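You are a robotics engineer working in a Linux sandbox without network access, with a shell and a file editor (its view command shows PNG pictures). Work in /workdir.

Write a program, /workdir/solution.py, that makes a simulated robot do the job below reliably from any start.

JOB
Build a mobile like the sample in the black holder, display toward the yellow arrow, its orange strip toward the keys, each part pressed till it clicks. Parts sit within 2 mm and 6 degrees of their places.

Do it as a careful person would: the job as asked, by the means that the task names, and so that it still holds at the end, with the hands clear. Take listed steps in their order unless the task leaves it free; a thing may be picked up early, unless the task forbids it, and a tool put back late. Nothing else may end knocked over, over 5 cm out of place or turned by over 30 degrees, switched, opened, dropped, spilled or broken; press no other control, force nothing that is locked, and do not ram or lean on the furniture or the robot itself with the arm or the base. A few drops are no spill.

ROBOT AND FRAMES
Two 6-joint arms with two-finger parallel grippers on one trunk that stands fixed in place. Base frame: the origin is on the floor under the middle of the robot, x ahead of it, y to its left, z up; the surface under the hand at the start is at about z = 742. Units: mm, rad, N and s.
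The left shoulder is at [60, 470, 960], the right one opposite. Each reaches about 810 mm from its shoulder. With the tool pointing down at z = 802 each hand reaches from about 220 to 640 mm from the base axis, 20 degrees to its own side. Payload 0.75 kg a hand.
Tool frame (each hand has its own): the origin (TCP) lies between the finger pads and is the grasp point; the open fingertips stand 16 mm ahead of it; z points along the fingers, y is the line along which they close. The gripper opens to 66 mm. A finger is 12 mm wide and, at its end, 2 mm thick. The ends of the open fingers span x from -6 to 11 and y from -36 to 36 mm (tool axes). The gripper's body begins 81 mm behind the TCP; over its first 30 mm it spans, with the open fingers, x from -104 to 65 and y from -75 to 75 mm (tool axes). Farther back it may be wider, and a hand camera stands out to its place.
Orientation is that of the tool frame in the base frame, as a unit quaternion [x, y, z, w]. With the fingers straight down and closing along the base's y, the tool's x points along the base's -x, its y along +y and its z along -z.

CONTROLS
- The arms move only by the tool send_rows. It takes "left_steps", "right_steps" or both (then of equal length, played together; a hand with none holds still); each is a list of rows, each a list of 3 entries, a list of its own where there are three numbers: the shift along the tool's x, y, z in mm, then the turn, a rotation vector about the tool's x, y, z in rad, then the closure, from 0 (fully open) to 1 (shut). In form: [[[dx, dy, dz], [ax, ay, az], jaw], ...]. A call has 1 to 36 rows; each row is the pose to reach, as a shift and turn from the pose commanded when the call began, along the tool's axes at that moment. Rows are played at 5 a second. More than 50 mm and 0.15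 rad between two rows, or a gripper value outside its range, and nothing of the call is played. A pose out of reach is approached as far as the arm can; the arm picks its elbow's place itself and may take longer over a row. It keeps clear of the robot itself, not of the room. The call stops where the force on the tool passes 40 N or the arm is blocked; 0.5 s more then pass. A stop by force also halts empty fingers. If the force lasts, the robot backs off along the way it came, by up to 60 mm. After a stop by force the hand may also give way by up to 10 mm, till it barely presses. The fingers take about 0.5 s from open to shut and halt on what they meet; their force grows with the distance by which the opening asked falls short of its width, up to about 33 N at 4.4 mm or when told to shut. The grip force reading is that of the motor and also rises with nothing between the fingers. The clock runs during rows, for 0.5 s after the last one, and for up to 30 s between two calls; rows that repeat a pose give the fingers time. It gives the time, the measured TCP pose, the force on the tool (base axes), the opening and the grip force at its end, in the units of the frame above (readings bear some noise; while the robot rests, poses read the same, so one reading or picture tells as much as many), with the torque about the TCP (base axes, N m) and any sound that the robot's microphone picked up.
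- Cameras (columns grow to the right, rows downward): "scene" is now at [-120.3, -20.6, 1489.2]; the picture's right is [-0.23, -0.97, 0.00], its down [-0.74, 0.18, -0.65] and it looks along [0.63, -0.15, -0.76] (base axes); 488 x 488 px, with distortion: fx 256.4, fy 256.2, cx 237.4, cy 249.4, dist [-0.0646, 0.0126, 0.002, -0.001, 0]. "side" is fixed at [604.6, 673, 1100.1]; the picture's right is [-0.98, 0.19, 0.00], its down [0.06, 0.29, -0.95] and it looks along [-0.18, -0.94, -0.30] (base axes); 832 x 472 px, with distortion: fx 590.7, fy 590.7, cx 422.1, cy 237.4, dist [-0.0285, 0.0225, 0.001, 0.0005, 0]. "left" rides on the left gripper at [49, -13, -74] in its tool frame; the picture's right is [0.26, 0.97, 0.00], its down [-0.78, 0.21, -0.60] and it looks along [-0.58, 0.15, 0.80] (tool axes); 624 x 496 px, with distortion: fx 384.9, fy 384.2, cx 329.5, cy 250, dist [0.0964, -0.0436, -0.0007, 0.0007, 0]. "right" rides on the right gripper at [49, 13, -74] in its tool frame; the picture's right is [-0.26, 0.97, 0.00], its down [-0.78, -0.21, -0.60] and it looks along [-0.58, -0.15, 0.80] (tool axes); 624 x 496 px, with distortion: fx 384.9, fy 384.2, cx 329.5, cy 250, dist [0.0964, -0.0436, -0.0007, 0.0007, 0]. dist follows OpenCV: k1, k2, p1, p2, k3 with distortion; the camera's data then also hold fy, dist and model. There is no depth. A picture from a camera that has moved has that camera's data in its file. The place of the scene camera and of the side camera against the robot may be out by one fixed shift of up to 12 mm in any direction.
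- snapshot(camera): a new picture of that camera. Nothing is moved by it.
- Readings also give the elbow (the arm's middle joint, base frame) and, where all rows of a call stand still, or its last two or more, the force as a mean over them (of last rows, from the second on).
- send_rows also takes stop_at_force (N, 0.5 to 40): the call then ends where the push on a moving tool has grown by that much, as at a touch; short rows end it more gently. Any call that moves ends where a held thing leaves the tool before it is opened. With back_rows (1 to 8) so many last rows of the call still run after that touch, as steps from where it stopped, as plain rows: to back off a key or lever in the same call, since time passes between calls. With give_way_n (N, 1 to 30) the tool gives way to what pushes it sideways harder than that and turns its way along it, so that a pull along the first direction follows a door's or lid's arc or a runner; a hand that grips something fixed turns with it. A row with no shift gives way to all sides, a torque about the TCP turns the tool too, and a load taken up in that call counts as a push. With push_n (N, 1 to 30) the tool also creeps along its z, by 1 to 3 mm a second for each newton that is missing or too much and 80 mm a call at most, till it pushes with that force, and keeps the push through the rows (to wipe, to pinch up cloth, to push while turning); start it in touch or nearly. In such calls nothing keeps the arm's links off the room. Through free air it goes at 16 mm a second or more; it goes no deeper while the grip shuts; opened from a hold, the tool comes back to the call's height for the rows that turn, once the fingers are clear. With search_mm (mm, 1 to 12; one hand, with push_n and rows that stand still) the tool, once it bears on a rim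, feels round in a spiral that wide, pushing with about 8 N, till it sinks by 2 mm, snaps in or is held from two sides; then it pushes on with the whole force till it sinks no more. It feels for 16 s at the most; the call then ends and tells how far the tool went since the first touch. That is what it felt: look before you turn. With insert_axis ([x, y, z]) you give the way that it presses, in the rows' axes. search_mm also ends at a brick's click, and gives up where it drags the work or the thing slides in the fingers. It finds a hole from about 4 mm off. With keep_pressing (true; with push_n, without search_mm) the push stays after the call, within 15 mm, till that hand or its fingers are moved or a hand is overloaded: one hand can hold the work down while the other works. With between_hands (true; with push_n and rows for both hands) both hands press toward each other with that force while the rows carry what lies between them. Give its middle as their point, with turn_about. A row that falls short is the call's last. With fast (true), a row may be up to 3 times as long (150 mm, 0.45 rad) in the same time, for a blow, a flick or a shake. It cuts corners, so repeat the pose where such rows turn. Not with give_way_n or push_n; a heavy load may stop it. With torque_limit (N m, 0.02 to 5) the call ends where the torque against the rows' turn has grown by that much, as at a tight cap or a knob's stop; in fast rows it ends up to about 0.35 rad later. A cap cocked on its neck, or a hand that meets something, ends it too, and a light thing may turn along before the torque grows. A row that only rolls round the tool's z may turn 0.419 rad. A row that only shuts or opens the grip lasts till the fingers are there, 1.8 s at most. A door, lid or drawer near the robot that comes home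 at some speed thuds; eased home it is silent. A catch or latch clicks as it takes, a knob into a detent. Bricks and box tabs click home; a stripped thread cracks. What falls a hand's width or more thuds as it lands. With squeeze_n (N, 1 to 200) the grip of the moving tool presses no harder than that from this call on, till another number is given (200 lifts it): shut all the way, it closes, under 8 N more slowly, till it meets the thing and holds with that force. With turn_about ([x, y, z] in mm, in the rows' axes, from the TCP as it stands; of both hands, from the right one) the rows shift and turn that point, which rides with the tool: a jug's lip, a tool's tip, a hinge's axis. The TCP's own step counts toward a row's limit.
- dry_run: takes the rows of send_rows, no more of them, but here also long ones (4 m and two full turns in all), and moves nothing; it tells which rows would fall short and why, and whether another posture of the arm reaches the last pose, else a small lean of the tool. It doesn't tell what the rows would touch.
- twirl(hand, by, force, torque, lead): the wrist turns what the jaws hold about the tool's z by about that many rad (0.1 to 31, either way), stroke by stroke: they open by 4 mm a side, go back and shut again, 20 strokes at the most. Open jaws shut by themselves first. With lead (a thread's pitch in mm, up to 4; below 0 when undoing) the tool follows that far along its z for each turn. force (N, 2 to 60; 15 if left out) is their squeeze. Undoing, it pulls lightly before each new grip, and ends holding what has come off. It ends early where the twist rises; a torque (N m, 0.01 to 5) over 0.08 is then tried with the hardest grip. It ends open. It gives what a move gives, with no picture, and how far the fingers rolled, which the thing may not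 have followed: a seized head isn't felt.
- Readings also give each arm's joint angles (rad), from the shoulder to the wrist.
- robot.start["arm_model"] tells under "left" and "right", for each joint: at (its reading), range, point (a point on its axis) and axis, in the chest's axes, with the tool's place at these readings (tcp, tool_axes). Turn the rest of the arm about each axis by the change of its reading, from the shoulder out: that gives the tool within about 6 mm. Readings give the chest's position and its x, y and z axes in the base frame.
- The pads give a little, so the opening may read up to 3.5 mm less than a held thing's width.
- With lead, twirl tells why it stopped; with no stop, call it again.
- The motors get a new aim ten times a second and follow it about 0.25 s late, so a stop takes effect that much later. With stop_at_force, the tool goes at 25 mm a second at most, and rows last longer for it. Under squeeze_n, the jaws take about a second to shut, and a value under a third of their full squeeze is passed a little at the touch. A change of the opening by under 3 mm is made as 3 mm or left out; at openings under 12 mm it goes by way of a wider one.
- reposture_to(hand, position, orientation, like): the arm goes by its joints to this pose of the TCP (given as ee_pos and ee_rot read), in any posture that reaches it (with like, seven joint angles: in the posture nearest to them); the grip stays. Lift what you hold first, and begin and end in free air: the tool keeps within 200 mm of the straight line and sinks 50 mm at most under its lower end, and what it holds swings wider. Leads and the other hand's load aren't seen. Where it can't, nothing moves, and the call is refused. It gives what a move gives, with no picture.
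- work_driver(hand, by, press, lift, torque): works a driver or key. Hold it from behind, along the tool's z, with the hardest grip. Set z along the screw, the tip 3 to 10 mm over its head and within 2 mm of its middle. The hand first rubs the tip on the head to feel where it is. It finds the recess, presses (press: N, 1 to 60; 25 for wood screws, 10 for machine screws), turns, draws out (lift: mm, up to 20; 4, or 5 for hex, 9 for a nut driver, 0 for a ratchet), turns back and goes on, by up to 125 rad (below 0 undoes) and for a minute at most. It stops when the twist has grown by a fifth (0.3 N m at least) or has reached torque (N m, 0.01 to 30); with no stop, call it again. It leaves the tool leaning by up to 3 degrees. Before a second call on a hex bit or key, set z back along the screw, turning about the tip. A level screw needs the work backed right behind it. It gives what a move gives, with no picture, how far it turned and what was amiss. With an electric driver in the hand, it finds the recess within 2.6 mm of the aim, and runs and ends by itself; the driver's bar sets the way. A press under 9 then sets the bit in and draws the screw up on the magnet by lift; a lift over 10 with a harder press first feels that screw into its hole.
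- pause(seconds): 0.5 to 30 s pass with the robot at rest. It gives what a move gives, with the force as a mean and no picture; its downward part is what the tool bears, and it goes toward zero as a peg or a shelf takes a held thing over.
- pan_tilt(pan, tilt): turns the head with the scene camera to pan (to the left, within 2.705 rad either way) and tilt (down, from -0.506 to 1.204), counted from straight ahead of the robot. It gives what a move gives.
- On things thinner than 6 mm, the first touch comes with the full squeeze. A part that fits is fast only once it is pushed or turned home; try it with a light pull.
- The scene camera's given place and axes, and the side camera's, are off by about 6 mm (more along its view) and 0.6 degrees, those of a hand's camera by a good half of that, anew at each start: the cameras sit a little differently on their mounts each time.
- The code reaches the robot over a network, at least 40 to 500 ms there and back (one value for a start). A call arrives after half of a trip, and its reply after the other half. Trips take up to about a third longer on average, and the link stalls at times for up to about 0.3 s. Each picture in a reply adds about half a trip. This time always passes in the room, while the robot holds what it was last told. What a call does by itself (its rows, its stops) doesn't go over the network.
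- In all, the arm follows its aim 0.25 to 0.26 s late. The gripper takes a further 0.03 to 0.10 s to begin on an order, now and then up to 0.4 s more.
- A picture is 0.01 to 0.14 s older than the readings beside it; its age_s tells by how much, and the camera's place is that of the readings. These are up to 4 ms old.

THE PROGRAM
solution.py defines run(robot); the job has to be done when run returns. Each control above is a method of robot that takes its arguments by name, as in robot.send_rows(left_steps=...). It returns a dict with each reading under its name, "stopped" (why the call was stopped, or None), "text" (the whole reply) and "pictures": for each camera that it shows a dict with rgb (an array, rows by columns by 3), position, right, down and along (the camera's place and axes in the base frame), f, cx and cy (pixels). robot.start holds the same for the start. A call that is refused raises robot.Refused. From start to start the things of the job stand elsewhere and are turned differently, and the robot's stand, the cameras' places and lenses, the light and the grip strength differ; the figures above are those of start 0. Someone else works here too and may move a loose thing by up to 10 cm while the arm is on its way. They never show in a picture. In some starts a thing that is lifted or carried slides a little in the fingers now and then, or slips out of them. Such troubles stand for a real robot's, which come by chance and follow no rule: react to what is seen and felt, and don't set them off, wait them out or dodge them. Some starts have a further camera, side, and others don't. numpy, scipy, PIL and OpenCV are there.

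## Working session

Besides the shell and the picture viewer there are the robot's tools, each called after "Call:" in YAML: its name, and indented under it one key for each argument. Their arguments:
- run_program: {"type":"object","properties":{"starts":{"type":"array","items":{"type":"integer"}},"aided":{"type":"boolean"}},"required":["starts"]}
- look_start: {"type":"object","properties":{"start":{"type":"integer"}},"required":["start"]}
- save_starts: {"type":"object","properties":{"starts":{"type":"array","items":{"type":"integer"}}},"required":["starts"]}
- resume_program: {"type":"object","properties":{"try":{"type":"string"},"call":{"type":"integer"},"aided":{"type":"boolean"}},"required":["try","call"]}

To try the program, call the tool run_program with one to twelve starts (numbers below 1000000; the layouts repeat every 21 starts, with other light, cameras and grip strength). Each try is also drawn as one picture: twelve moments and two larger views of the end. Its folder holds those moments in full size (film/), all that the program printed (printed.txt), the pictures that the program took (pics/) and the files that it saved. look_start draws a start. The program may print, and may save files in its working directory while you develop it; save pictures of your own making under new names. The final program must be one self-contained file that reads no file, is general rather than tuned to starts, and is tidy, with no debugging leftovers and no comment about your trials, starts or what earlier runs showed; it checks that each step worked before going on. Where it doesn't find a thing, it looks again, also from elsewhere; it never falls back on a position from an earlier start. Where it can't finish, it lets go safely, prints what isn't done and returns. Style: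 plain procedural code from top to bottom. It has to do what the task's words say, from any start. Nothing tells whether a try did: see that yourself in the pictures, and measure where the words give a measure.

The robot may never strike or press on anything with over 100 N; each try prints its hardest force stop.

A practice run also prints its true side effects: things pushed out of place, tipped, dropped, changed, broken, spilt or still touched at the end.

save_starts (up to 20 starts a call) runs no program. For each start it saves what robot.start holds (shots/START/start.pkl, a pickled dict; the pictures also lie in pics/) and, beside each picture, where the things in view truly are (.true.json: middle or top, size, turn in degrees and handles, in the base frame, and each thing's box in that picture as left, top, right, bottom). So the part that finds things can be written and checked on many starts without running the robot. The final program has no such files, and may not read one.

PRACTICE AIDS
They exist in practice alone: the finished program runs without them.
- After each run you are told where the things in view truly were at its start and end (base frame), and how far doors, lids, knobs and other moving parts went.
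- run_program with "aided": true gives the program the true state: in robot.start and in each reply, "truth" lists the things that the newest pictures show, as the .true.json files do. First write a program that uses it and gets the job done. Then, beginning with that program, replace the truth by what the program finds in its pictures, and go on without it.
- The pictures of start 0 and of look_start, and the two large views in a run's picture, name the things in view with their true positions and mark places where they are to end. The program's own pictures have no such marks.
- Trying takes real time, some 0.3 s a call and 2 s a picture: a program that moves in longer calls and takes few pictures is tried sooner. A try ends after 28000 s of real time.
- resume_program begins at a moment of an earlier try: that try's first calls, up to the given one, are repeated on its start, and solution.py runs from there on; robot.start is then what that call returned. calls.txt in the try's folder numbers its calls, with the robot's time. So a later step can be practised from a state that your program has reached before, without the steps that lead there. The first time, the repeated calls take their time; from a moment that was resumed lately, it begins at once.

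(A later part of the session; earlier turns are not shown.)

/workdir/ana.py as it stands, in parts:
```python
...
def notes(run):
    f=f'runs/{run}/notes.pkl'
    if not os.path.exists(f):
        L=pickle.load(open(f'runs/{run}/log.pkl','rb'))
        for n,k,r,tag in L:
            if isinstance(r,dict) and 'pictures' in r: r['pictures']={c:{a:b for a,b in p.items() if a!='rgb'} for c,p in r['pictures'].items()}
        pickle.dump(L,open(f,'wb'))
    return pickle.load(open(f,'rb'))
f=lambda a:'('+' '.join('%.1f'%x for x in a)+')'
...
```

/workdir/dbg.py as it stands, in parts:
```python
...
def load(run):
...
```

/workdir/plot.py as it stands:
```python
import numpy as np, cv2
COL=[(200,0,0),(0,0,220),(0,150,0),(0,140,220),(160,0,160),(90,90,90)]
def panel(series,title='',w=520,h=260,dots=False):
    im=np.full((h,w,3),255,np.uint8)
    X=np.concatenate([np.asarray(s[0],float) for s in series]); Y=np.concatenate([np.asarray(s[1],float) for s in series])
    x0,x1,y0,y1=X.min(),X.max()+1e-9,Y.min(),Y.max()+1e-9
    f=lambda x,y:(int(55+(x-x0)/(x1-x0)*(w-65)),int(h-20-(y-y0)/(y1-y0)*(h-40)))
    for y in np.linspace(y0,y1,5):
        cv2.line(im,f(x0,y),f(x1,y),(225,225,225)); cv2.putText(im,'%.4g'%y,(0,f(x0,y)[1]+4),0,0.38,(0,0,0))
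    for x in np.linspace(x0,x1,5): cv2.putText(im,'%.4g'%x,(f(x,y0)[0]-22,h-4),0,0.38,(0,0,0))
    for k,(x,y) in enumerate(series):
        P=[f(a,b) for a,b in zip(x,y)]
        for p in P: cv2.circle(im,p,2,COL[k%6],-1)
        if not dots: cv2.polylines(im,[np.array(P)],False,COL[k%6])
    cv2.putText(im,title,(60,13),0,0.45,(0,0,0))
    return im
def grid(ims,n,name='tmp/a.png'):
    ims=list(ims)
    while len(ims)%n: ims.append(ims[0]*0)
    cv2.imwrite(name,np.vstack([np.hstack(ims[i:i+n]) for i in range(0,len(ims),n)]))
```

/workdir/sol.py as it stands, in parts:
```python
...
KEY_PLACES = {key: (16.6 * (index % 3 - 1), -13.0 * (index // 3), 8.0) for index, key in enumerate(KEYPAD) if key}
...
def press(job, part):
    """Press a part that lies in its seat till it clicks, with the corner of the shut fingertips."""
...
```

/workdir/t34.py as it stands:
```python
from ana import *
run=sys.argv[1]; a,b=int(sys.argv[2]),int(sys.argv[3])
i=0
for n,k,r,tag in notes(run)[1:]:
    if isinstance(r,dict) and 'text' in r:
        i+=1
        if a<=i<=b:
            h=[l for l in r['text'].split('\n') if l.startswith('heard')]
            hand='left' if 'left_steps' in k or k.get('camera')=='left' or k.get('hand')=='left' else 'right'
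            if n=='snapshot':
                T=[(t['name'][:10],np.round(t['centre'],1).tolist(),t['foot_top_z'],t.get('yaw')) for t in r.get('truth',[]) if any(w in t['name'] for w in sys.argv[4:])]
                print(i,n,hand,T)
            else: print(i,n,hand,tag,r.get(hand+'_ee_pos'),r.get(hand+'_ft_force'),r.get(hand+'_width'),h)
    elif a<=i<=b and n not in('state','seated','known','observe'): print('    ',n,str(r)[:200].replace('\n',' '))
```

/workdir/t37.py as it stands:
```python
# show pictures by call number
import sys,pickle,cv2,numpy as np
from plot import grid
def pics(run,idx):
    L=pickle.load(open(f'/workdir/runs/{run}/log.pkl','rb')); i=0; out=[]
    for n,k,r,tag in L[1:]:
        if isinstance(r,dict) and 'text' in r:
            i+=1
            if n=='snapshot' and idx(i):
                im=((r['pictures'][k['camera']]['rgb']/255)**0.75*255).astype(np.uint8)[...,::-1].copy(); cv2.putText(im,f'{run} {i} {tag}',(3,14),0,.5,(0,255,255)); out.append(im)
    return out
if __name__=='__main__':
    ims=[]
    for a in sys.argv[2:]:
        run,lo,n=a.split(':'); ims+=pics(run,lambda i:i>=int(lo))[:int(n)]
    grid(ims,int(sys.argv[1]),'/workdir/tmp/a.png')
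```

```bash
cd /workdir && export OPENBLAS_NUM_THREADS=1 && python t34.py 026_start27 925 965 hash three | cut -c1-220; python t34.py 026_start4 405 440 three | cut -c1-220; python t34.py 026_start27 545 575 six three | cut -c1-220; python t34.py 026_start31 136 160 display | cut -c1-220
```

```text
925 snapshot right [('three keyc', [467.0, -47.0, 768.0], [764.0, 771.0], -88.0), ('hash keyca', [428.0, -47.0, 805.0], [801.0, 808.0], -91.0)]
     load ('#', 0.9326504468917847, array([ 0.6,  0.5, -0. , -0. ,  0. , -0. ]))
     phone None
926 send_rows right # [419.3, -41.4, 799.3] [0.8, 0.3, 2.4] 13.9 []
927 send_rows right # [419.1, -41.4, 795.6] [0.9, 1.5, 1.8] 13.9 []
928 send_rows right # [419.2, -41.1, 792.2] [-0.7, -0.4, 0.8] 13.9 []
929 send_rows right # [418.8, -41.3, 789.1] [-0.3, -0.1, 2.1] 13.9 []
930 send_rows right # [419.3, -40.9, 787.3] [1.1, 2.5, 3.1] 0.0 []
931 reposture_to right # [418.8, -41.5, 787.5] [-2.6, -3.3, 0.4] 0.0 []
932 send_rows right # [419.5, -40.8, 800.7] [1.7, 1.2, -3.1] 0.0 []
933 send_rows right # [418.2, -42.2, 820.7] [0.5, -0.2, -2.9] 66.0 []
934 send_rows right # [395.9, -42.2, 944.7] [-0.6, 0.1, -0.7] 66.0 []
935 snapshot right [('three keyc', [467.0, -47.0, 768.0], [764.0, 771.0], -88.0), ('hash keyca', [428.0, -47.0, 768.0], [764.0, 771.0], -86.0)]
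     large ('cover', np.float64(0.8467432950191571))
     phone (np.float64(0.9130434782608695), np.int64(46))
936 send_rows right # [275.0, -52.0, 940.3] [1.5, 5.3, -0.2] 66.0 []
937 snapshot right [('three keyc', [467.0, -47.0, 768.0], [764.0, 771.0], -88.0), ('hash keyca', [428.0, -47.0, 768.0], [764.0, 771.0], -86.0)]
     phone None
938 send_rows right # [404.9, -148.9, 945.8] [-0.7, 0.1, -0.7] 66.0 []
939 snapshot right [('three keyc', [467.0, -47.0, 768.0], [764.0, 771.0], -88.0), ('hash keyca', [428.0, -47.0, 768.0], [764.0, 771.0], -86.0)]
     phone (np.float64(0.9347826086956522), np.int64(46))
940 send_rows right # [309.6, -140.3, 938.1] [4.5, 3.8, 0.1] 66.0 []
941 snapshot right [('three keyc', [467.0, -47.0, 768.0], [764.0, 771.0], -88.0), ('hash keyca', [428.0, -47.0, 768.0], [764.0, 771.0], -86.0)]
     phone (np.float64(0.8055555555555556), np.int64(36))
942 send_rows right # [456.2, -113.0, 937.6] [-6.1, -5.2, -1.7] 66.0 []
943 send_rows right # [574.6, -122.8, 949.0] [-5.7, -2.9, -1.4] 66.0 []
944 snapshot right [('three keyc', [467.0, -47.0, 768.0], [764.0, 771.0], -88.0), ('hash keyca', [428.0, -47.0, 768.0], [764.0, 771.0], -86.0)]
     phone (np.float64(0.8888888888888888), np.int64(36))
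945 send_rows right # [400.4, -309.0, 941.0] [2.1, 3.4, -0.7] 66.0 []
946 snapshot right [('three keyc', [467.0, -47.0, 768.0], [764.0, 771.0], -88.0), ('hash keyca', [428.0, -47.0, 768.0], [764.0, 771.0], -86.0)]
     phone None
947 send_rows right # [598.9, -260.3, 949.5] [-4.9, -1.2, -0.8] 66.0 []
948 snapshot right [('three keyc', [467.0, -47.0, 768.0], [764.0, 771.0], -88.0), ('hash keyca', [428.0, -47.0, 768.0], [764.0, 771.0], -86.0)]
     phone None
949 send_rows right # [487.8, -333.5, 996.0] [4.9, 1.3, 0.6] 66.0 []
950 send_rows right # [339.5, -398.6, 1004.3] [2.3, 1.8, 0.4] 66.0 []
951 send_rows left # [439.1, 312.0, 1019.4] [-5.0, 2.0, -1.0] 65.7 []
952 send_rows left # [511.4, 182.8, 994.4] [-6.0, 4.3, -2.4] 65.7 []
953 send_rows left # [522.8, 77.9, 957.9] [2.1, -2.2, 1.3] 65.7 []
954 snapshot left [('three keyc', [467.0, -47.0, 768.0], [764.0, 771.0], -88.0), ('hash keyca', [428.0, -47.0, 768.0], [764.0, 771.0], -86.0)]
     phone (np.float64(0.9545454545454546), np.int64(44))
955 send_rows left # [364.6, 172.6, 953.5] [3.6, -2.2, 0.4] 65.7 []
956 snapshot left [('three keyc', [467.0, -47.0, 768.0], [764.0, 771.0], -88.0), ('hash keyca', [428.0, -47.0, 768.0], [764.0, 771.0], -86.0)]
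     large ('cover', np.float64(1.0))
     phone None
957 send_rows left # [298.5, 122.7, 949.5] [-3.2, 5.1, -1.4] 65.7 []
958 send_rows left # [241.9, 101.8, 954.9] [-1.4, 6.5, -1.3] 65.7 []
959 snapshot left [('three keyc', [467.0, -47.0, 768.0], [764.0, 771.0], -88.0), ('hash keyca', [428.0, -47.0, 768.0], [764.0, 771.0], -86.0)]
     phone None
960 send_rows left # [370.9, 120.3, 955.8] [-4.9, 4.8, -0.8] 65.7 []
961 send_rows left # [480.3, 186.0, 958.4] [1.7, -0.5, 0.5] 65.7 []
962 snapshot left [('three keyc', [467.0, -47.0, 768.0], [764.0, 771.0], -88.0), ('hash keyca', [428.0, -47.0, 768.0], [764.0, 771.0], -86.0)]
     large ('cover', np.float64(1.0))
     phone None
963 send_rows left # [552.3, 160.0, 939.2] [-5.2, 1.9, -0.3] 65.7 []
964 send_rows left # [627.5, 148.2, 950.6] [-5.9, 3.0, -1.0] 65.7 []
965 snapshot left [('three keyc', [467.0, -47.0, 768.0], [764.0, 771.0], -88.0), ('hash keyca', [428.0, -47.0, 768.0], [764.0, 771.0], -86.0)]
     phone (np.float64(1.0), np.int64(27))
405 send_rows left 3 [422.4, -7.6, 805.9] [5.1, -6.2, -3.0] 13.6 []
406 send_rows left 3 [425.5, 38.4, 814.8] [4.6, -6.7, -2.0] 13.6 []
407 send_rows left 3 [428.3, 70.5, 814.8] [0.5, -0.5, 0.2] 0.0 []
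408 reposture_to left 3 [427.2, 71.1, 814.7] [-1.5, 2.6, -0.5] 0.0 []
409 send_rows left 3 [416.8, 86.2, 942.8] [4.2, -5.6, -0.7] 66.0 []
410 snapshot left [('three keyc', [488.0, 76.0, 745.0], [742.0, 749.0], -118.0)]
     phone (np.float64(1.0), np.int64(100))
411 send_rows left 3 [345.8, 184.0, 942.4] [1.7, -3.2, -1.0] 66.0 []
412 snapshot left [('three keyc', [488.0, 76.0, 745.0], [742.0, 749.0], -118.0)]
     large ('cover', np.float64(0.9938650306748467))
     phone (np.float64(1.0), np.int64(75))
413 send_rows left 3 [514.4, 184.9, 947.7] [-5.4, 2.8, -1.3] 66.0 []
414 snapshot left [('three keyc', [488.0, 76.0, 745.0], [742.0, 749.0], -118.0)]
     large ('cover', np.float64(0.9504504504504504))
     phone (np.float64(1.0), np.int64(104))
415 send_rows left 3 [191.9, 72.9, 936.7] [0.7, -0.4, -1.1] 66.0 []
416 snapshot left [('three keyc', [488.0, 76.0, 745.0], [742.0, 749.0], -118.0)]
     phone None
417 send_rows left 3 [598.6, 111.6, 941.0] [-3.8, 3.1, -0.5] 66.0 []
418 snapshot left [('three keyc', [488.0, 76.0, 745.0], [742.0, 749.0], -118.0)]
     phone (np.float64(1.0), np.int64(97))
419 send_rows left 3 [490.6, 300.3, 943.1] [4.8, -2.5, 0.5] 66.0 []
420 snapshot left [('three keyc', [488.0, 76.0, 745.0], [742.0, 749.0], -118.0)]
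     large ('cover', np.float64(1.0))
     phone (np.float64(1.0), np.int64(113))
421 send_rows left 3 [236.6, 291.3, 938.4] [0.8, -0.9, -0.1] 66.0 []
422 snapshot left [('three keyc', [488.0, 76.0, 745.0], [742.0, 749.0], -118.0)]
     large ('cover', np.float64(1.0))
     phone None
423 send_rows left 3 [411.0, 178.6, 961.0] [-3.4, 3.3, -1.1] 66.0 []
424 send_rows left 3 [614.0, 201.4, 940.6] [-5.7, 3.6, 0.7] 66.0 []
425 snapshot left [('three keyc', [488.0, 76.0, 745.0], [742.0, 749.0], -118.0)]
     phone (np.float64(1.0), np.int64(35))
426 send_rows left 3 [350.7, 349.9, 945.9] [3.2, -2.0, 0.3] 66.0 []
427 snapshot left [('three keyc', [488.0, 76.0, 745.0], [742.0, 749.0], -118.0)]
     large ('cover', np.float64(1.0))
     phone (np.float64(1.0), np.int64(120))
428 send_rows left 3 [342.0, 377.2, 974.4] [1.6, -1.0, -0.9] 66.0 []
429 send_rows left 3 [331.2, 398.3, 1003.7] [-0.1, -0.1, 0.4] 66.0 []
430 reposture_to right 3 [327.0, -405.5, 1002.2] [-0.1, 0.1, 1.0] 65.8 []
431 send_rows right 3 [478.9, -252.2, 989.6] [-5.0, -2.1, -1.3] 65.8 []
432 send_rows right 3 [555.1, -99.5, 936.1] [-0.6, -0.2, 0.3] 65.8 []
433 snapshot right [('three keyc', [488.0, 76.0, 745.0], [742.0, 749.0], -118.0)]
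     phone (np.float64(1.0), np.int64(100))
434 send_rows right 3 [488.2, -127.6, 936.9] [4.8, 2.8, -0.6] 65.8 []
435 snapshot right [('three keyc', [488.0, 76.0, 745.0], [742.0, 749.0], -118.0)]
     phone None
436 send_rows right 3 [337.9, -123.5, 938.2] [4.0, 4.1, 0.4] 65.8 []
437 snapshot right [('three keyc', [488.0, 76.0, 745.0], [742.0, 749.0], -118.0)]
     phone None
438 send_rows right 3 [634.9, -205.2, 935.6] [-8.6, -2.7, -1.3] 65.8 []
439 snapshot right [('three keyc', [488.0, 76.0, 745.0], [742.0, 749.0], -118.0)]
     phone None
440 send_rows right 3 [507.9, -300.9, 987.8] [6.5, 2.6, 0.8] 65.8 []
545 send_rows right 6 [451.0, -47.2, 789.4] [1.7, 0.6, -0.5] 10.2 []
546 send_rows right 6 [450.1, -48.7, 789.3] [-0.5, -1.0, 0.0] 10.2 []
547 send_rows right 6 [451.7, -47.4, 788.3] [3.5, 4.1, -1.0] 10.2 []
548 send_rows right 6 [450.8, -48.0, 788.1] [0.2, -0.9, -2.0] 10.2 []
     set_in ('6', np.float64(3.5), array([ 0. ,  0.1,  0.7, -0. ]), array([ 0.1, -0. ,  2.8,  0. ,  0. ,  0. ]))
549 send_rows right 6 [450.8, -48.1, 787.7] [3.4, 3.9, -1.0] 17.2 []
550 send_rows right 6 [450.8, -48.0, 799.9] [-0.3, 0.2, -3.2] 17.2 []
551 send_rows right 6 [452.5, -48.3, 824.5] [4.1, 2.7, -2.7] 66.0 []
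552 send_rows right 6 [452.0, -45.8, 828.2] [-4.3, -3.7, 0.3] 66.0 []
553 snapshot right [('three keyc', [467.0, -47.0, 767.0], [763.0, 770.0], -90.0), ('six keycap', [453.0, -47.0, 769.0], [765.0, 772.0], -113.0)]
     phone (np.float64(0.989010989010989), np.int64(91))
     plan ('6', 'right', False, np.float64(0.0), np.float64(1.8733569937590404), array([ 0.1, -0.1, 21.6, -2.9,  0.6,  0.7]), array([[ -0.4,   0.9,   0. , 447.8],        [ -0.9,  -0.4,   0. , -47.4],        [  
554 send_rows right 6 [451.0, -49.9, 817.0] [5.5, 4.7, -2.8] 66.0 []
555 send_rows right 6 [444.1, -49.3, 818.6] [0.7, 1.6, -2.0] 66.0 []
556 snapshot right [('three keyc', [467.0, -47.0, 767.0], [763.0, 770.0], -90.0), ('six keycap', [453.0, -47.0, 769.0], [765.0, 772.0], -113.0)]
     phone (np.float64(1.0), np.int64(76))
557 send_rows right 6 [451.6, -41.8, 802.1] [-3.5, -4.3, 2.5] 30.0 []
558 send_rows right 6 [452.0, -40.1, 800.7] [-1.1, -1.7, 1.9] 30.0 []
559 send_rows right 6 [449.0, -42.2, 795.4] [-3.8, -3.9, 0.2] 30.0 []
560 send_rows right 6 [450.9, -38.8, 796.0] [0.8, 0.5, 2.1] 30.0 []
561 send_rows right 6 [449.8, -40.9, 792.8] [-0.4, 0.1, 0.7] 30.0 []
562 send_rows right 6 [448.9, -43.5, 787.4] [-0.9, -2.6, 1.6] 30.0 []
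563 send_rows right 6 [449.8, -42.2, 788.2] [0.3, 0.1, -0.5] 30.0 []
564 send_rows right 6 [449.0, -41.4, 788.6] [-1.1, -1.2, -0.2] 10.2 ['heard: pop']
     grip ('6', array([-0.1,  0.5,  1. , -0. ]), array([ 0.7, -0.3,  0.6, -0. ]), 10.2, np.float64(29.709991422375563))
565 send_rows right 6 [449.7, -41.1, 821.8] [1.6, 1.6, -3.4] 10.2 []
566 send_rows right 6 [462.9, -129.7, 797.8] [-1.6, -1.1, 0.8] 10.2 []
567 snapshot right [('three keyc', [467.0, -47.0, 768.0], [764.0, 771.0], -87.0), ('six keycap', [464.0, -131.0, 781.0], [777.0, 785.0], -90.0)]
     load ('6', 0.8854255676269531, array([ 0. , -0.4,  0. , -0. ,  0. , -0. ]))
     phone None
568 send_rows right 6 [465.2, -123.2, 772.2] [-3.4, -2.8, 2.2] 10.2 []
569 send_rows right 6 [465.4, -122.4, 770.9] [-1.4, -1.8, 2.1] 10.2 []
570 send_rows right 6 [463.9, -122.8, 767.8] [-2.4, -1.6, 2.3] 10.2 []
571 send_rows right 6 [462.9, -124.0, 763.9] [-3.3, -2.0, 1.8] 10.2 []
572 send_rows right 6 [463.2, -123.7, 762.6] [-5.3, -3.0, 3.2] 10.2 []
573 send_rows right 6 [465.6, -122.6, 762.6] [-3.1, -0.9, 4.8] 10.2 []
574 send_rows right 6 [465.0, -122.9, 762.6] [-3.0, -1.5, 1.6] 10.2 []
575 send_rows right 6 [464.9, -122.8, 762.5] [-1.9, -1.8, 3.3] 10.2 []
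136 send_rows left display [350.9, 86.7, 758.1] [0.3, -0.6, -1.6] 45.8 []
137 send_rows left display [350.5, 87.5, 772.5] [0.0, -1.1, -3.0] 45.8 []
138 send_rows left display [351.0, 86.1, 794.3] [1.7, -0.9, -2.1] 65.8 []
     plan ('display', 'right', True, np.float64(3.141592653589793), np.float64(0.25032850934421974), array([ 6.1, -0. , 16.8, -0. , -2.7, -0. ]), array([[  0.1,   1. ,   0. , 348.8],        [ -1. ,   0.1,   0. 
139 send_rows left display [389.7, 249.4, 918.9] [3.7, -3.1, -0.1] 65.8 []
140 send_rows left display [332.1, 401.0, 1003.7] [0.6, -0.9, 0.0] 65.8 []
141 send_rows right display [425.6, -147.4, 929.8] [-4.9, -3.6, -0.1] 64.0 []
142 send_rows right display [343.0, 76.9, 800.9] [-3.4, -5.9, 1.2] 64.0 []
143 snapshot right [('small disp', [350.0, 78.0, 744.0], [742.0, 746.0], -84.0)]
     large ('display', np.float64(1.0))
     phone None
144 send_rows right display [345.0, 77.8, 773.2] [-4.6, -5.7, 1.9] 52.0 []
145 send_rows right display [346.8, 77.8, 770.8] [-3.9, -4.8, 1.8] 52.0 []
146 send_rows right display [347.4, 78.5, 770.1] [-1.5, -2.3, 1.7] 52.0 []
147 send_rows right display [346.5, 76.4, 765.5] [-2.6, -4.3, 2.1] 52.0 []
148 send_rows right display [345.0, 74.9, 760.5] [-2.9, -7.3, 0.9] 52.0 []
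149 send_rows right display [344.8, 77.0, 760.4] [-2.5, -3.9, 1.7] 52.0 []
150 send_rows right display [346.2, 78.2, 760.1] [-2.3, -3.1, 1.9] 52.0 []
151 send_rows right display [346.1, 77.0, 760.3] [0.1, 0.0, -0.7] 52.0 []
152 send_rows right display [345.9, 78.4, 762.9] [-0.3, -1.5, -0.2] 0.0 []
153 reposture_to right display [345.5, 77.3, 762.4] [-1.5, -1.3, -1.7] 0.0 []
154 send_rows right display [344.3, 75.4, 772.2] [3.2, 6.4, -3.2] 0.0 []
155 send_rows right display [345.7, 76.4, 795.6] [0.1, -0.2, -4.0] 66.0 []
     plan ('display', 'right', True, np.float64(3.141592653589793), np.float64(0.49441534936038334), array([ 6.7, -0. , 16.2, -0. , -2.6, -0. ]), array([[  0.1,   1. ,   0. , 348.6],        [ -1. ,   0.1,   0. 
156 send_rows right display [344.3, 75.5, 789.8] [3.4, 5.2, -2.2] 66.0 []
157 snapshot right [('small disp', [357.0, 81.0, 744.0], [742.0, 746.0], -83.0)]
     large ('display', np.float64(0.35344827586206895))
     phone None
     plan ('display', 'right', True, np.float64(3.141592653589793), np.float64(0.49441534936038334), array([ 6.7, -0. , 16.2, -0. , -2.6, -0. ]), array([[  0.1,   1. ,   0. , 356.8],        [ -1. ,   0.1,   0. 
158 send_rows right display [353.4, 78.9, 799.3] [-4.3, -6.6, 0.2] 66.0 []
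159 snapshot right [('small disp', [357.0, 81.0, 744.0], [742.0, 746.0], -83.0)]
     large ('display', np.float64(1.0))
     phone None
160 send_rows right display [354.5, 80.4, 770.8] [-3.4, -6.0, 3.6] 52.0 []
```

```bash
cd /workdir && export OPENBLAS_NUM_THREADS=1 && python t37.py 3 026_start27:930:3 026_start4:410:3
```

```text
(no output)
```

View /workdir/tmp/a.png

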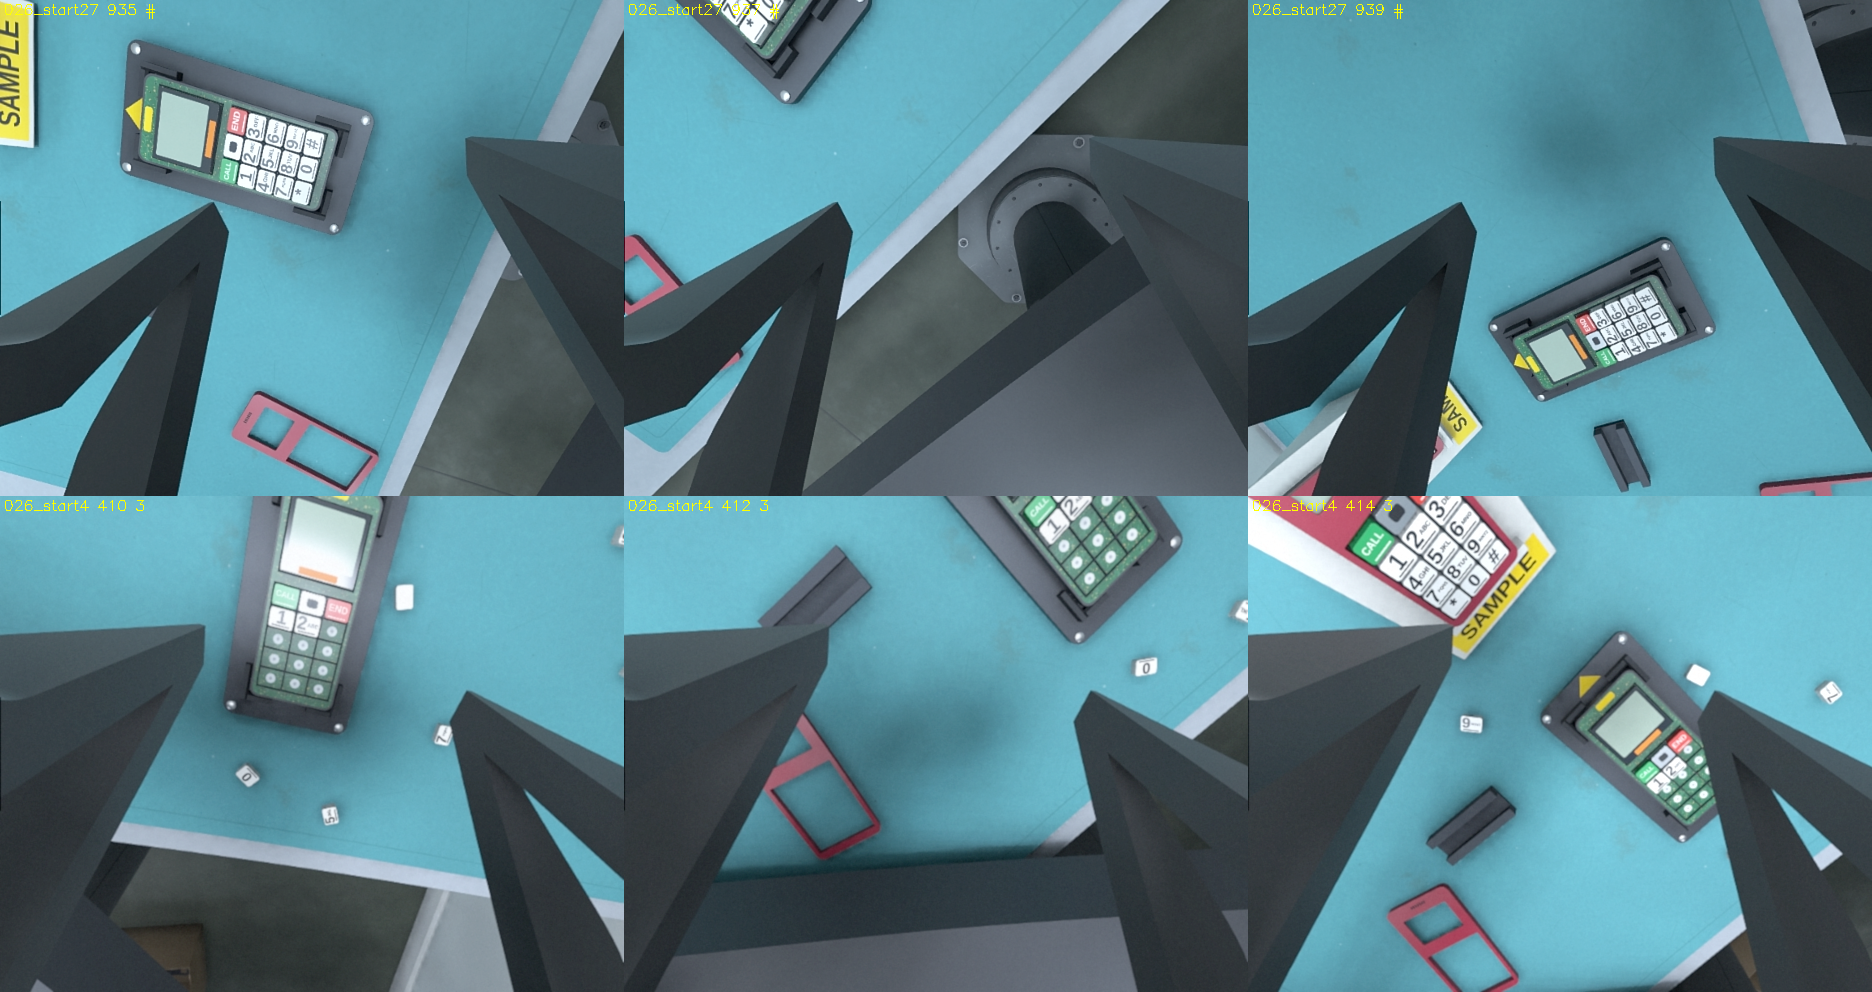

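```bash
cd /workdir && export OPENBLAS_NUM_THREADS=1
cat > t60.py <<'E'
from ana import *
rows=[]
for d in sorted(glob.glob('runs/02[56]_*')):
    run=d[5:]; cur=None
    for n,k,r,tag in notes(run):
        if tag not in KEY_PLACES: continue
        if n=='plan': cur=dict(run=run,key=tag,direct=r[2],ins=[],lies=[],n0=k['n'],h=np.degrees(r[3]),hand=r[1]); rows.append(cur)
        elif n=='set_in': cur['ins'].append((r[1],r[3]*D6)); cur['n1']=k['n']
        elif n=='lies' and cur: cur['lies'].append(r[2]*D6)
R=[r for r in rows if r['ins']]
print('staging',sum(not r['direct'] for r in rows),'placements',len(R))
for name,sel in (('touch',[r for r in R if r['ins'][-1][0]==0]),('drop',[r for r in R if r['ins'][-1][0]>0])):
    print(name,len(sel),'attempts',np.bincount([len(r['ins']) for r in sel]),'presses',np.bincount([len(r['lies']) for r in sel]),'calls',np.mean([r['n1']-r['n0'] for r in sel]))
    L=np.array([r['lies'][0] for r in sel if r['lies']]); print('  xy',np.percentile(np.hypot(L[:,0],L[:,1]),[50,90,98,100]),'yaw',np.percentile(abs(L[:,5]),[50,90,98,100]))
    for r in sel:
        if len(r['lies'])!=1 or np.hypot(*r['lies'][0][:2])>1.2 or abs(r['lies'][0][5])>3: print('   ',r['run'],r['key'],r['hand'],r['h'],[(a,f(b[[0,1,2,5]])) for a,b in r['ins']],[f(l[[0,1,5]]) for l in r['lies']])
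import collections
print(collections.Counter((r['hand'],round(r['h'])) for r in R))
E
time python t60.py; df -h /workdir | tail -1; du -sh runs
```

```text
staging 94 placements 335
touch 49 attempts [ 0 49] presses [ 0 49] calls 26.857142857142858
  xy [0.3 0.5 0.5 0.5] yaw [0.3 1.2 3.7 4. ]
    025_start4 7 left 270.0 [(np.float64(0.0), '(-0.1 0.1 -0.6 -0.3)')] ['(-0.2 0.1 4.0)']
    026_start26 end right 180.0 [(np.float64(0.0), '(-0.5 -0.3 -1.6 -0.0)')] ['(-0.2 -0.5 -3.6)']
drop 286 attempts [  0 198  69  12   7] presses [  3 283] calls 26.237762237762237
  xy [0.3 0.5 0.6 1.8] yaw [0.3 0.8 2.7 5.7]
    025_start11 7 right 90.0 [(np.float64(0.5), '(-1.6 0.4 3.0 0.1)'), (np.float64(0.25), '(-0.1 -0.1 0.2 -0.1)')] ['(0.1 0.5 3.4)']
    025_start17 5 right 180.0 [(np.float64(4.0), '(-0.9 0.5 5.5 0.2)')] ['(0.3 0.0 -4.7)']
    025_start18 0 right 180.0 [(np.float64(5.0), '(-0.2 0.0 2.6 0.1)'), (np.float64(5.0), '(-0.1 0.4 6.8 0.3)'), (np.float64(5.0), '(0.2 -0.5 2.5 0.2)'), (np.float64(5.0), '(-0.6 0.2 3.5 0.0)')] []
    025_start2 1 right 180.0 [(np.float64(6.5), '(-0.5 1.4 6.8 -0.2)'), (np.float64(6.25), '(-0.2 -0.4 5.0 -0.0)'), (np.float64(6.25), '(0.1 0.2 5.3 -0.1)'), (np.float64(6.25), '(-0.5 0.2 5.0 0.0)')] []
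    025_start20 0 right 0.0 [(np.float64(4.25), '(0.2 0.4 4.6 0.2)')] ['(0.3 -1.8 -0.3)']
    026_start22 6 left 180.0 [(np.float64(4.25), '(-0.4 0.4 4.6 -0.1)')] ['(-0.3 0.1 3.4)']
    026_start24 4 right 90.0 [(np.float64(2.0), '(0.4 0.2 0.7 -0.2)'), (np.float64(2.0), '(0.3 -0.4 1.4 -0.0)')] ['(-0.2 0.3 -5.7)']
    026_start27 6 right 180.0 [(np.float64(3.5), '(0.1 -0.0 2.8 0.0)')] []
    026_start31 0 right 180.0 [(np.float64(4.25), '(0.1 0.2 4.7 0.1)')] ['(-0.2 0.3 -3.7)']
    026_start36 5 right 90.0 [(np.float64(4.0), '(-0.4 0.1 4.5 0.2)')] ['(-0.2 0.4 -4.4)']
Counter({('right', 180): 123, ('right', 90): 107, ('right', 270): 34, ('left', 180): 28, ('left', 270): 15, ('right', 0): 11, ('left', 90): 11, ('left', 0): 6})
/dev/vda        252G  9.5G   72G  12% /
7.0G	runs
real	0m25.931s
user	0m6.297s
sys	0m19.249s
```

```bash
cd /workdir && export OPENBLAS_NUM_THREADS=1 && cp -r src src_ctx5
cat > t61.py <<'E'
from ana import *
import collections
H=collections.Counter(); N=collections.Counter()
for d in sorted(glob.glob('runs/02[56]_*')):
    run=d[5:]
    for n,k,r,tag in notes(run):
        if isinstance(r,dict) and 'text' in r:
            for l in r['text'].split('\n'):
                if 'heard' in l or 'pop' in l or 'snap' in l: H[l[:100]]+=1
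            for t in r.get('truth',[]): N[t['name']]+=1
        if n=='grip' and r[0] in('display','cover'): print(run,r[0],f(r[1][:3]),f(r[2][:3]),r[3],end=' | ')
print(); print(H); print(N)
E
python t61.py; python - <<'E'
import pickle
s=pickle.load(open('/workdir/tmp/side.pkl','rb')); print(type(s),len(s)); print({k:type(v) for k,v in vars(s[0]).items()}); print(s[0].places.keys())
E
```

```text
025_start0 display (0.3 0.3 0.2) (1.2 -0.2 0.4) 38.8 | 025_start0 cover (-0.3 -0.9 -0.5) (-0.2 -0.8 -0.5) 56.6 | 025_start11 display (0.8 -0.1 0.1) (-1.0 -0.4 -0.1) 38.7 | 025_start11 cover (-0.2 -0.2 0.2) (0.7 -0.8 -1.4) 56.6 | 025_start11 cover (0.6 0.1 -0.3) (0.3 -0.2 -0.4) 56.6 | 025_start12 display (0.1 -0.0 0.9) (0.2 -0.2 0.9) 44.6 | 025_start12 display (0.7 0.6 0.6) (1.4 0.7 0.9) 44.8 | 025_start12 cover (-0.1 0.7 -0.5) (-0.7 1.0 -1.4) 56.6 | 025_start13 display (0.1 0.0 -0.1) (-0.7 1.1 -0.8) 44.7 | 025_start13 display (-0.0 -1.0 -0.5) (-0.0 -2.0 -0.6) 44.7 | 025_start13 cover (0.3 0.1 0.1) (-0.1 0.4 0.2) 56.8 | 025_start13 cover (0.8 0.4 1.1) (1.0 0.5 0.9) 56.8 | 025_start14 display (0.6 0.2 -0.2) (0.0 0.7 -0.1) 44.8 | 025_start16 display (0.5 0.1 -0.3) (-0.9 -0.4 -0.6) 44.8 | 025_start16 cover (-0.3 -0.2 -0.2) (-0.1 -0.3 -0.3) 56.8 | 025_start17 display (-0.8 0.5 -0.4) (-0.4 0.9 -0.7) 0.0 | 025_start17 display (0.5 -0.4 -0.3) (0.3 -2.8 0.2) 38.7 | 025_start17 cover (0.1 -0.1 0.3) (-0.1 0.8 0.4) 56.7 | 025_start18 display (0.1 -0.2 -0.3) (0.3 -0.2 -0.1) 38.6 | 025_start18 cover (0.4 0.0 1.4) (0.2 0.1 1.3) 56.8 | 025_start19 display (-0.7 0.7 0.1) (-1.0 0.1 0.3) 38.7 | 025_start19 cover (0.2 0.1 -0.4) (-0.2 0.5 -0.8) 56.7 | 025_start2 display (0.8 -0.5 0.6) (-0.4 0.3 -0.2) 38.6 | 025_start2 cover (0.6 -0.0 0.1) (1.0 -0.1 -0.1) 56.7 | 025_start20 display (0.8 -0.0 -0.2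) (-0.6 -0.7 -0.3) 38.8 | 025_start4 display (0.1 -0.8 -0.4) (0.5 -1.1 -0.3) 38.7 | 026_start18 display (0.6 0.2 -0.5) (0.2 1.4 -1.0) 38.6 | 026_start18 cover (0.2 0.8 -0.2) (0.2 0.4 0.1) 56.8 | 026_start18 cover (-0.0 0.6 1.1) (0.4 -0.0 1.1) 56.8 | 026_start20 display (0.0 0.4 -0.2) (-0.2 0.0 -0.2) 38.8 | 026_start20 cover (0.9 0.2 0.4) (0.6 -0.8 0.3) 56.7 | 026_start22 display (0.9 -0.2 0.4) (1.0 -0.9 0.3) 38.9 | 026_start22 cover (0.1 -0.8 -0.3) (0.6 -0.5 -0.4) 56.9 | 026_start24 display (0.2 0.1 0.4) (-0.1 -0.6 0.4) 38.7 | 026_start24 cover (0.1 0.3 -0.4) (0.5 -0.6 -0.5) 56.8 | 026_start26 display (-0.0 0.3 1.8) (-0.1 0.3 1.4) 45.0 | 026_start26 display (0.9 -0.1 0.1) (0.1 -0.9 0.4) 44.6 | 026_start26 display (-0.1 -0.3 0.3) (-0.4 0.2 0.4) 44.6 | 026_start26 cover (-0.1 0.9 -0.3) (0.0 0.0 -0.6) 56.9 | 026_start27 display (0.0 0.3 -0.4) (-0.5 0.3 -0.3) 38.6 | 026_start28 display (-0.2 0.1 0.6) (0.1 -0.1 0.8) 44.8 | 026_start28 display (0.7 0.6 1.4) (0.5 0.8 1.0) 44.8 | 026_start28 cover (0.8 -0.0 0.4) (1.0 -0.1 0.4) 56.6 | 026_start29 display (-0.5 0.7 1.9) (-0.3 -0.3 1.9) 44.9 | 026_start29 display (0.9 -0.3 -0.7) (1.1 -1.3 -1.1) 44.6 | 026_start29 cover (-0.2 0.9 -0.4) (-1.6 -1.4 -0.1) 56.6 | 026_start29 cover (0.0 0.8 0.9) (-0.0 1.1 1.0) 56.9 | 026_start30 display (0.3 0.1 0.1) (0.2 -0.8 0.6) 38.9 | 026_start30 display (-0.1 0.9 -0.5) (-0.5 -1.4 -2.8) 0.0 | 026_start30 display (-0.2 0.9 1.1) (-0.6 0.1 -0.1) 38.9 | 026_start30 display (0.4 0.5 1.6) (0.3 1.1 1.7) 38.9 | 026_start30 cover (0.3 -0.5 0.8) (-0.8 0.4 -0.1) 56.8 | 026_start31 display (0.5 -0.3 -0.3) (0.4 -1.5 -0.2) 38.8 | 026_start31 display (0.4 0.7 1.1) (-0.6 -1.3 0.1) 38.8 | 026_start31 cover (-0.1 -0.4 -0.4) (-0.5 -0.4 -0.7) 56.6 | 026_start36 display (0.2 0.8 0.4) (-0.4 -0.1 0.2) 38.8 | 026_start36 cover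 (0.1 0.5 0.3) (-0.2 0.8 0.3) 56.8 | 026_start4 display (0.1 0.1 -0.8) (-0.7 0.9 -0.9) 38.7 | 
Counter({'heard: snap': 374, 'heard: pop': 2})
Counter({'keypad phone body': 24945, 'small display': 24945, 'call keycap': 24945, 'one keycap': 24945, 'four keycap': 24945, 'five keycap': 24945, 'six keycap': 24945, 'seven keycap': 24945, 'star keycap': 24945, 'hash keycap': 24945, 'three keycap': 24892, 'end keycap': 24824, 'two keycap': 24724, 'nine keycap': 24623, 'eight keycap': 24527, 'zero keycap': 24321, 'red front cover': 1175, 'display rest': 391, 'heat tape roll': 87, 'stock carton': 27})
<class 'list'> 35
{'i': <class 'int'>, 'hand': <class 'str'>, 'arm': <class 'types.SimpleNamespace'>, 'pic': <class 'dict'>, 'truth': <class 'list'>, 'tag': <class 'str'>, 'load': <class 'NoneType'>, 'notes': <class 'list'>, 'run': <class 'str'>, 'mat_z': <class 'numpy.float64'>, 'places': <class 'dict'>, 'entries': <class 'list'>}
dict_keys(['body', 'display', 'call', 'end', '1', '2', '3', '4', '5', '6', '7', '8', '9', '*', '0', 'cover'])
```

```bash
cd /workdir && export OPENBLAS_NUM_THREADS=1 && cat > t62.py <<'E'
from ana import *
for d in sorted(glob.glob('runs/'+sys.argv[1]+'_*')):
    run=d[5:]; i=0
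    for n,k,r,tag in notes(run)[1:]:
        if isinstance(r,dict) and 'text' in r:
            i+=1
            if 'heard: pop' in r['text']: print(run,i,tag)
E
python t62.py '02[56]'
```

```text
026_start27 564 6
026_start36 1074 cover
```

```bash
cd /workdir && export OPENBLAS_NUM_THREADS=1 && python ana.py 026_start36 cover; python t34.py 026_start36 1035 1080 cover| cut -c1-200; python t37.py 3 026_start36:1020:6; ls runs/026_start36 runs/026_start36/film
```

```text
@1017 cover l! h270 l14 grip(-0.2 0.8 0.3)w56.8 L0.88(-0.3 -0.1 0.1 -0.0) in0.0(-0.4 0.2 0.0 -0.0) lies(-0.3 0.2 0.0) t(-0.4 0.6 0.2) 16:-0.5 24:0.1* heard: pop
1035 send_rows left cover [445.0, 52.3, 783.9] [-6.9, 5.3, 1.7] 56.8 []
1036 send_rows left cover [446.2, 51.1, 784.0] [-3.9, 4.2, 1.9] 56.8 []
1037 send_rows left cover [446.2, 51.1, 783.8] [2.6, -0.6, 2.8] 56.8 []
1038 send_rows left cover [444.9, 51.9, 783.9] [-5.5, 4.6, 3.5] 56.8 []
1039 send_rows left cover [444.9, 51.9, 783.9] [-4.7, 5.2, 3.2] 56.8 []
1040 send_rows left cover [445.5, 50.9, 783.4] [-1.7, 1.1, 8.1] 56.8 []
1041 send_rows left cover [445.5, 50.9, 783.5] [-1.1, 2.0, 5.8] 56.8 []
1042 send_rows left cover [445.6, 50.9, 783.5] [2.3, -2.6, 6.3] 56.8 []
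1043 send_rows left cover [445.5, 51.0, 783.5] [-4.6, 3.8, 6.4] 56.8 []
1044 send_rows left cover [445.5, 51.1, 783.5] [-0.1, -0.3, 6.6] 56.8 []
1045 send_rows left cover [445.6, 51.1, 783.5] [1.4, -1.5, 7.6] 56.8 []
1046 send_rows left cover [445.8, 51.0, 783.5] [1.8, -1.7, 6.8] 56.8 []
1047 send_rows left cover [445.4, 51.9, 783.7] [-0.6, 2.1, 3.0] 56.8 []
1048 send_rows left cover [445.3, 52.0, 783.7] [-0.6, 0.2, 3.5] 56.8 []
1049 send_rows left cover [445.3, 52.0, 783.7] [-0.1, -0.1, 4.9] 56.8 []
1050 send_rows left cover [445.2, 52.0, 783.8] [-4.5, 2.6, 3.6] 56.8 []
1051 send_rows left cover [445.1, 52.0, 783.8] [-3.5, 3.5, 2.7] 56.8 []
     set_in ('cover', np.float64(0.0), array([ 0.1, -0.4, -0. ,  0. ]), array([-0.4,  0.2,  0. ,  0. ,  0. , -0. ]))
1052 send_rows left cover [445.0, 52.1, 783.3] [1.4, -1.3, -1.3] 63.8 []
1053 send_rows left cover [446.5, 51.2, 795.8] [0.3, -1.3, -1.9] 63.8 []
1054 send_rows left cover [442.9, 54.4, 810.9] [0.6, 0.0, -3.1] 63.8 []
1055 reposture_to left cover [443.2, 55.0, 811.0] [0.2, 0.0, -0.4] 63.8 []
1056 send_rows left cover [440.3, 49.2, 816.2] [0.9, -0.6, -1.3] 63.8 []
1057 snapshot left []
     large ('cover', np.float64(0.9794871794871794))
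     phone None
     lies ('cover', 0, array([-0.3,  0.2,  1.1,  0. ,  0. ,  0. ]))
1058 send_rows left cover [442.0, 47.6, 797.2] [1.0, -1.4, 1.6] 0.0 []
1059 send_rows left cover [440.8, 49.4, 793.0] [-0.5, -0.9, 1.5] 0.0 []
1060 send_rows left cover [440.1, 50.0, 787.8] [-4.2, 4.0, 1.9] 0.0 []
1061 send_rows left cover [441.5, 48.7, 787.6] [-1.3, 0.3, 1.8] 0.0 []
1062 send_rows left cover [441.5, 48.7, 787.5] [-1.1, 0.4, 3.4] 0.0 []
1063 send_rows left cover [441.5, 48.7, 787.4] [-3.9, 4.1, 4.4] 0.0 []
1064 send_rows left cover [441.6, 48.7, 787.4] [-2.7, 3.4, 5.4] 0.0 []
1065 send_rows left cover [441.6, 48.7, 787.4] [-7.2, 5.9, 4.1] 0.0 []
1066 send_rows left cover [441.6, 48.7, 787.4] [-6.6, 5.6, 5.9] 0.0 []
1067 send_rows left cover [441.8, 48.5, 787.3] [-9.0, 6.3, 6.1] 0.0 []
1068 send_rows left cover [441.9, 48.5, 787.3] [-4.1, 3.8, 6.2] 0.0 []
1069 send_rows left cover [442.0, 48.5, 787.3] [-7.4, 5.7, 6.5] 0.0 []
1070 send_rows left cover [442.2, 48.3, 787.2] [-3.1, 1.9, 7.3] 0.0 []
1071 send_rows left cover [442.2, 48.3, 787.2] [-1.4, 1.8, 5.5] 0.0 []
     touch ('cover', array([-0.4,  0.6,  0.2,  0. ]))
1072 send_rows left cover [442.2, 48.5, 786.8] [-1.8, 0.3, 14.9] 0.0 []
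     push ('cover', (10, 16), array([-0.3,  0.1, -0.5,  0. ]), 0)
1073 send_rows left cover [442.2, 48.6, 786.2] [-0.9, 1.9, 23.1] 0.0 ['heard: snap']
     push ('cover', (20, 24), array([-0.3, -0. ,  0.1, -0. ]), 1)
1074 send_rows left cover [443.3, 48.2, 799.3] [0.9, -0.7, -2.4] 0.0 ['heard: pop']
1075 send_rows left cover [444.4, 48.3, 820.2] [0.3, -0.5, -3.5] 66.0 ['heard: snap']
1076 send_rows left cover [449.4, 224.6, 953.7] [4.4, -3.3, 0.4] 66.0 []
1077 send_rows left cover [329.6, 396.1, 1004.5] [3.2, -0.9, 1.5] 66.0 []
     checkpoint last
runs/026_start36:
calls.txt
ck_0.pkl
ck_1.pkl
ck_2.pkl
ck_3.pkl
ck_4.pkl
ck_5.pkl
ck_6.pkl
ck_7.pkl
ck_8.pkl
ck_9.pkl
ck_body.pkl
ck_call.pkl
ck_cover.pkl
ck_display.pkl
ck_end.pkl
ck_hash.pkl
ck_last.pkl
ck_star.pkl
film
film.png
log.pkl
notes.pkl
pics
printed.txt
solution.py

runs/026_start36/film:
00_0s.png
01_53s.png
02_109s.png
03_179s.png
04_284s.png
05_435s.png
06_597s.png
07_777s.png
08_964s.png
09_1186s.png
10_1466s.png
11_1725s.png
```

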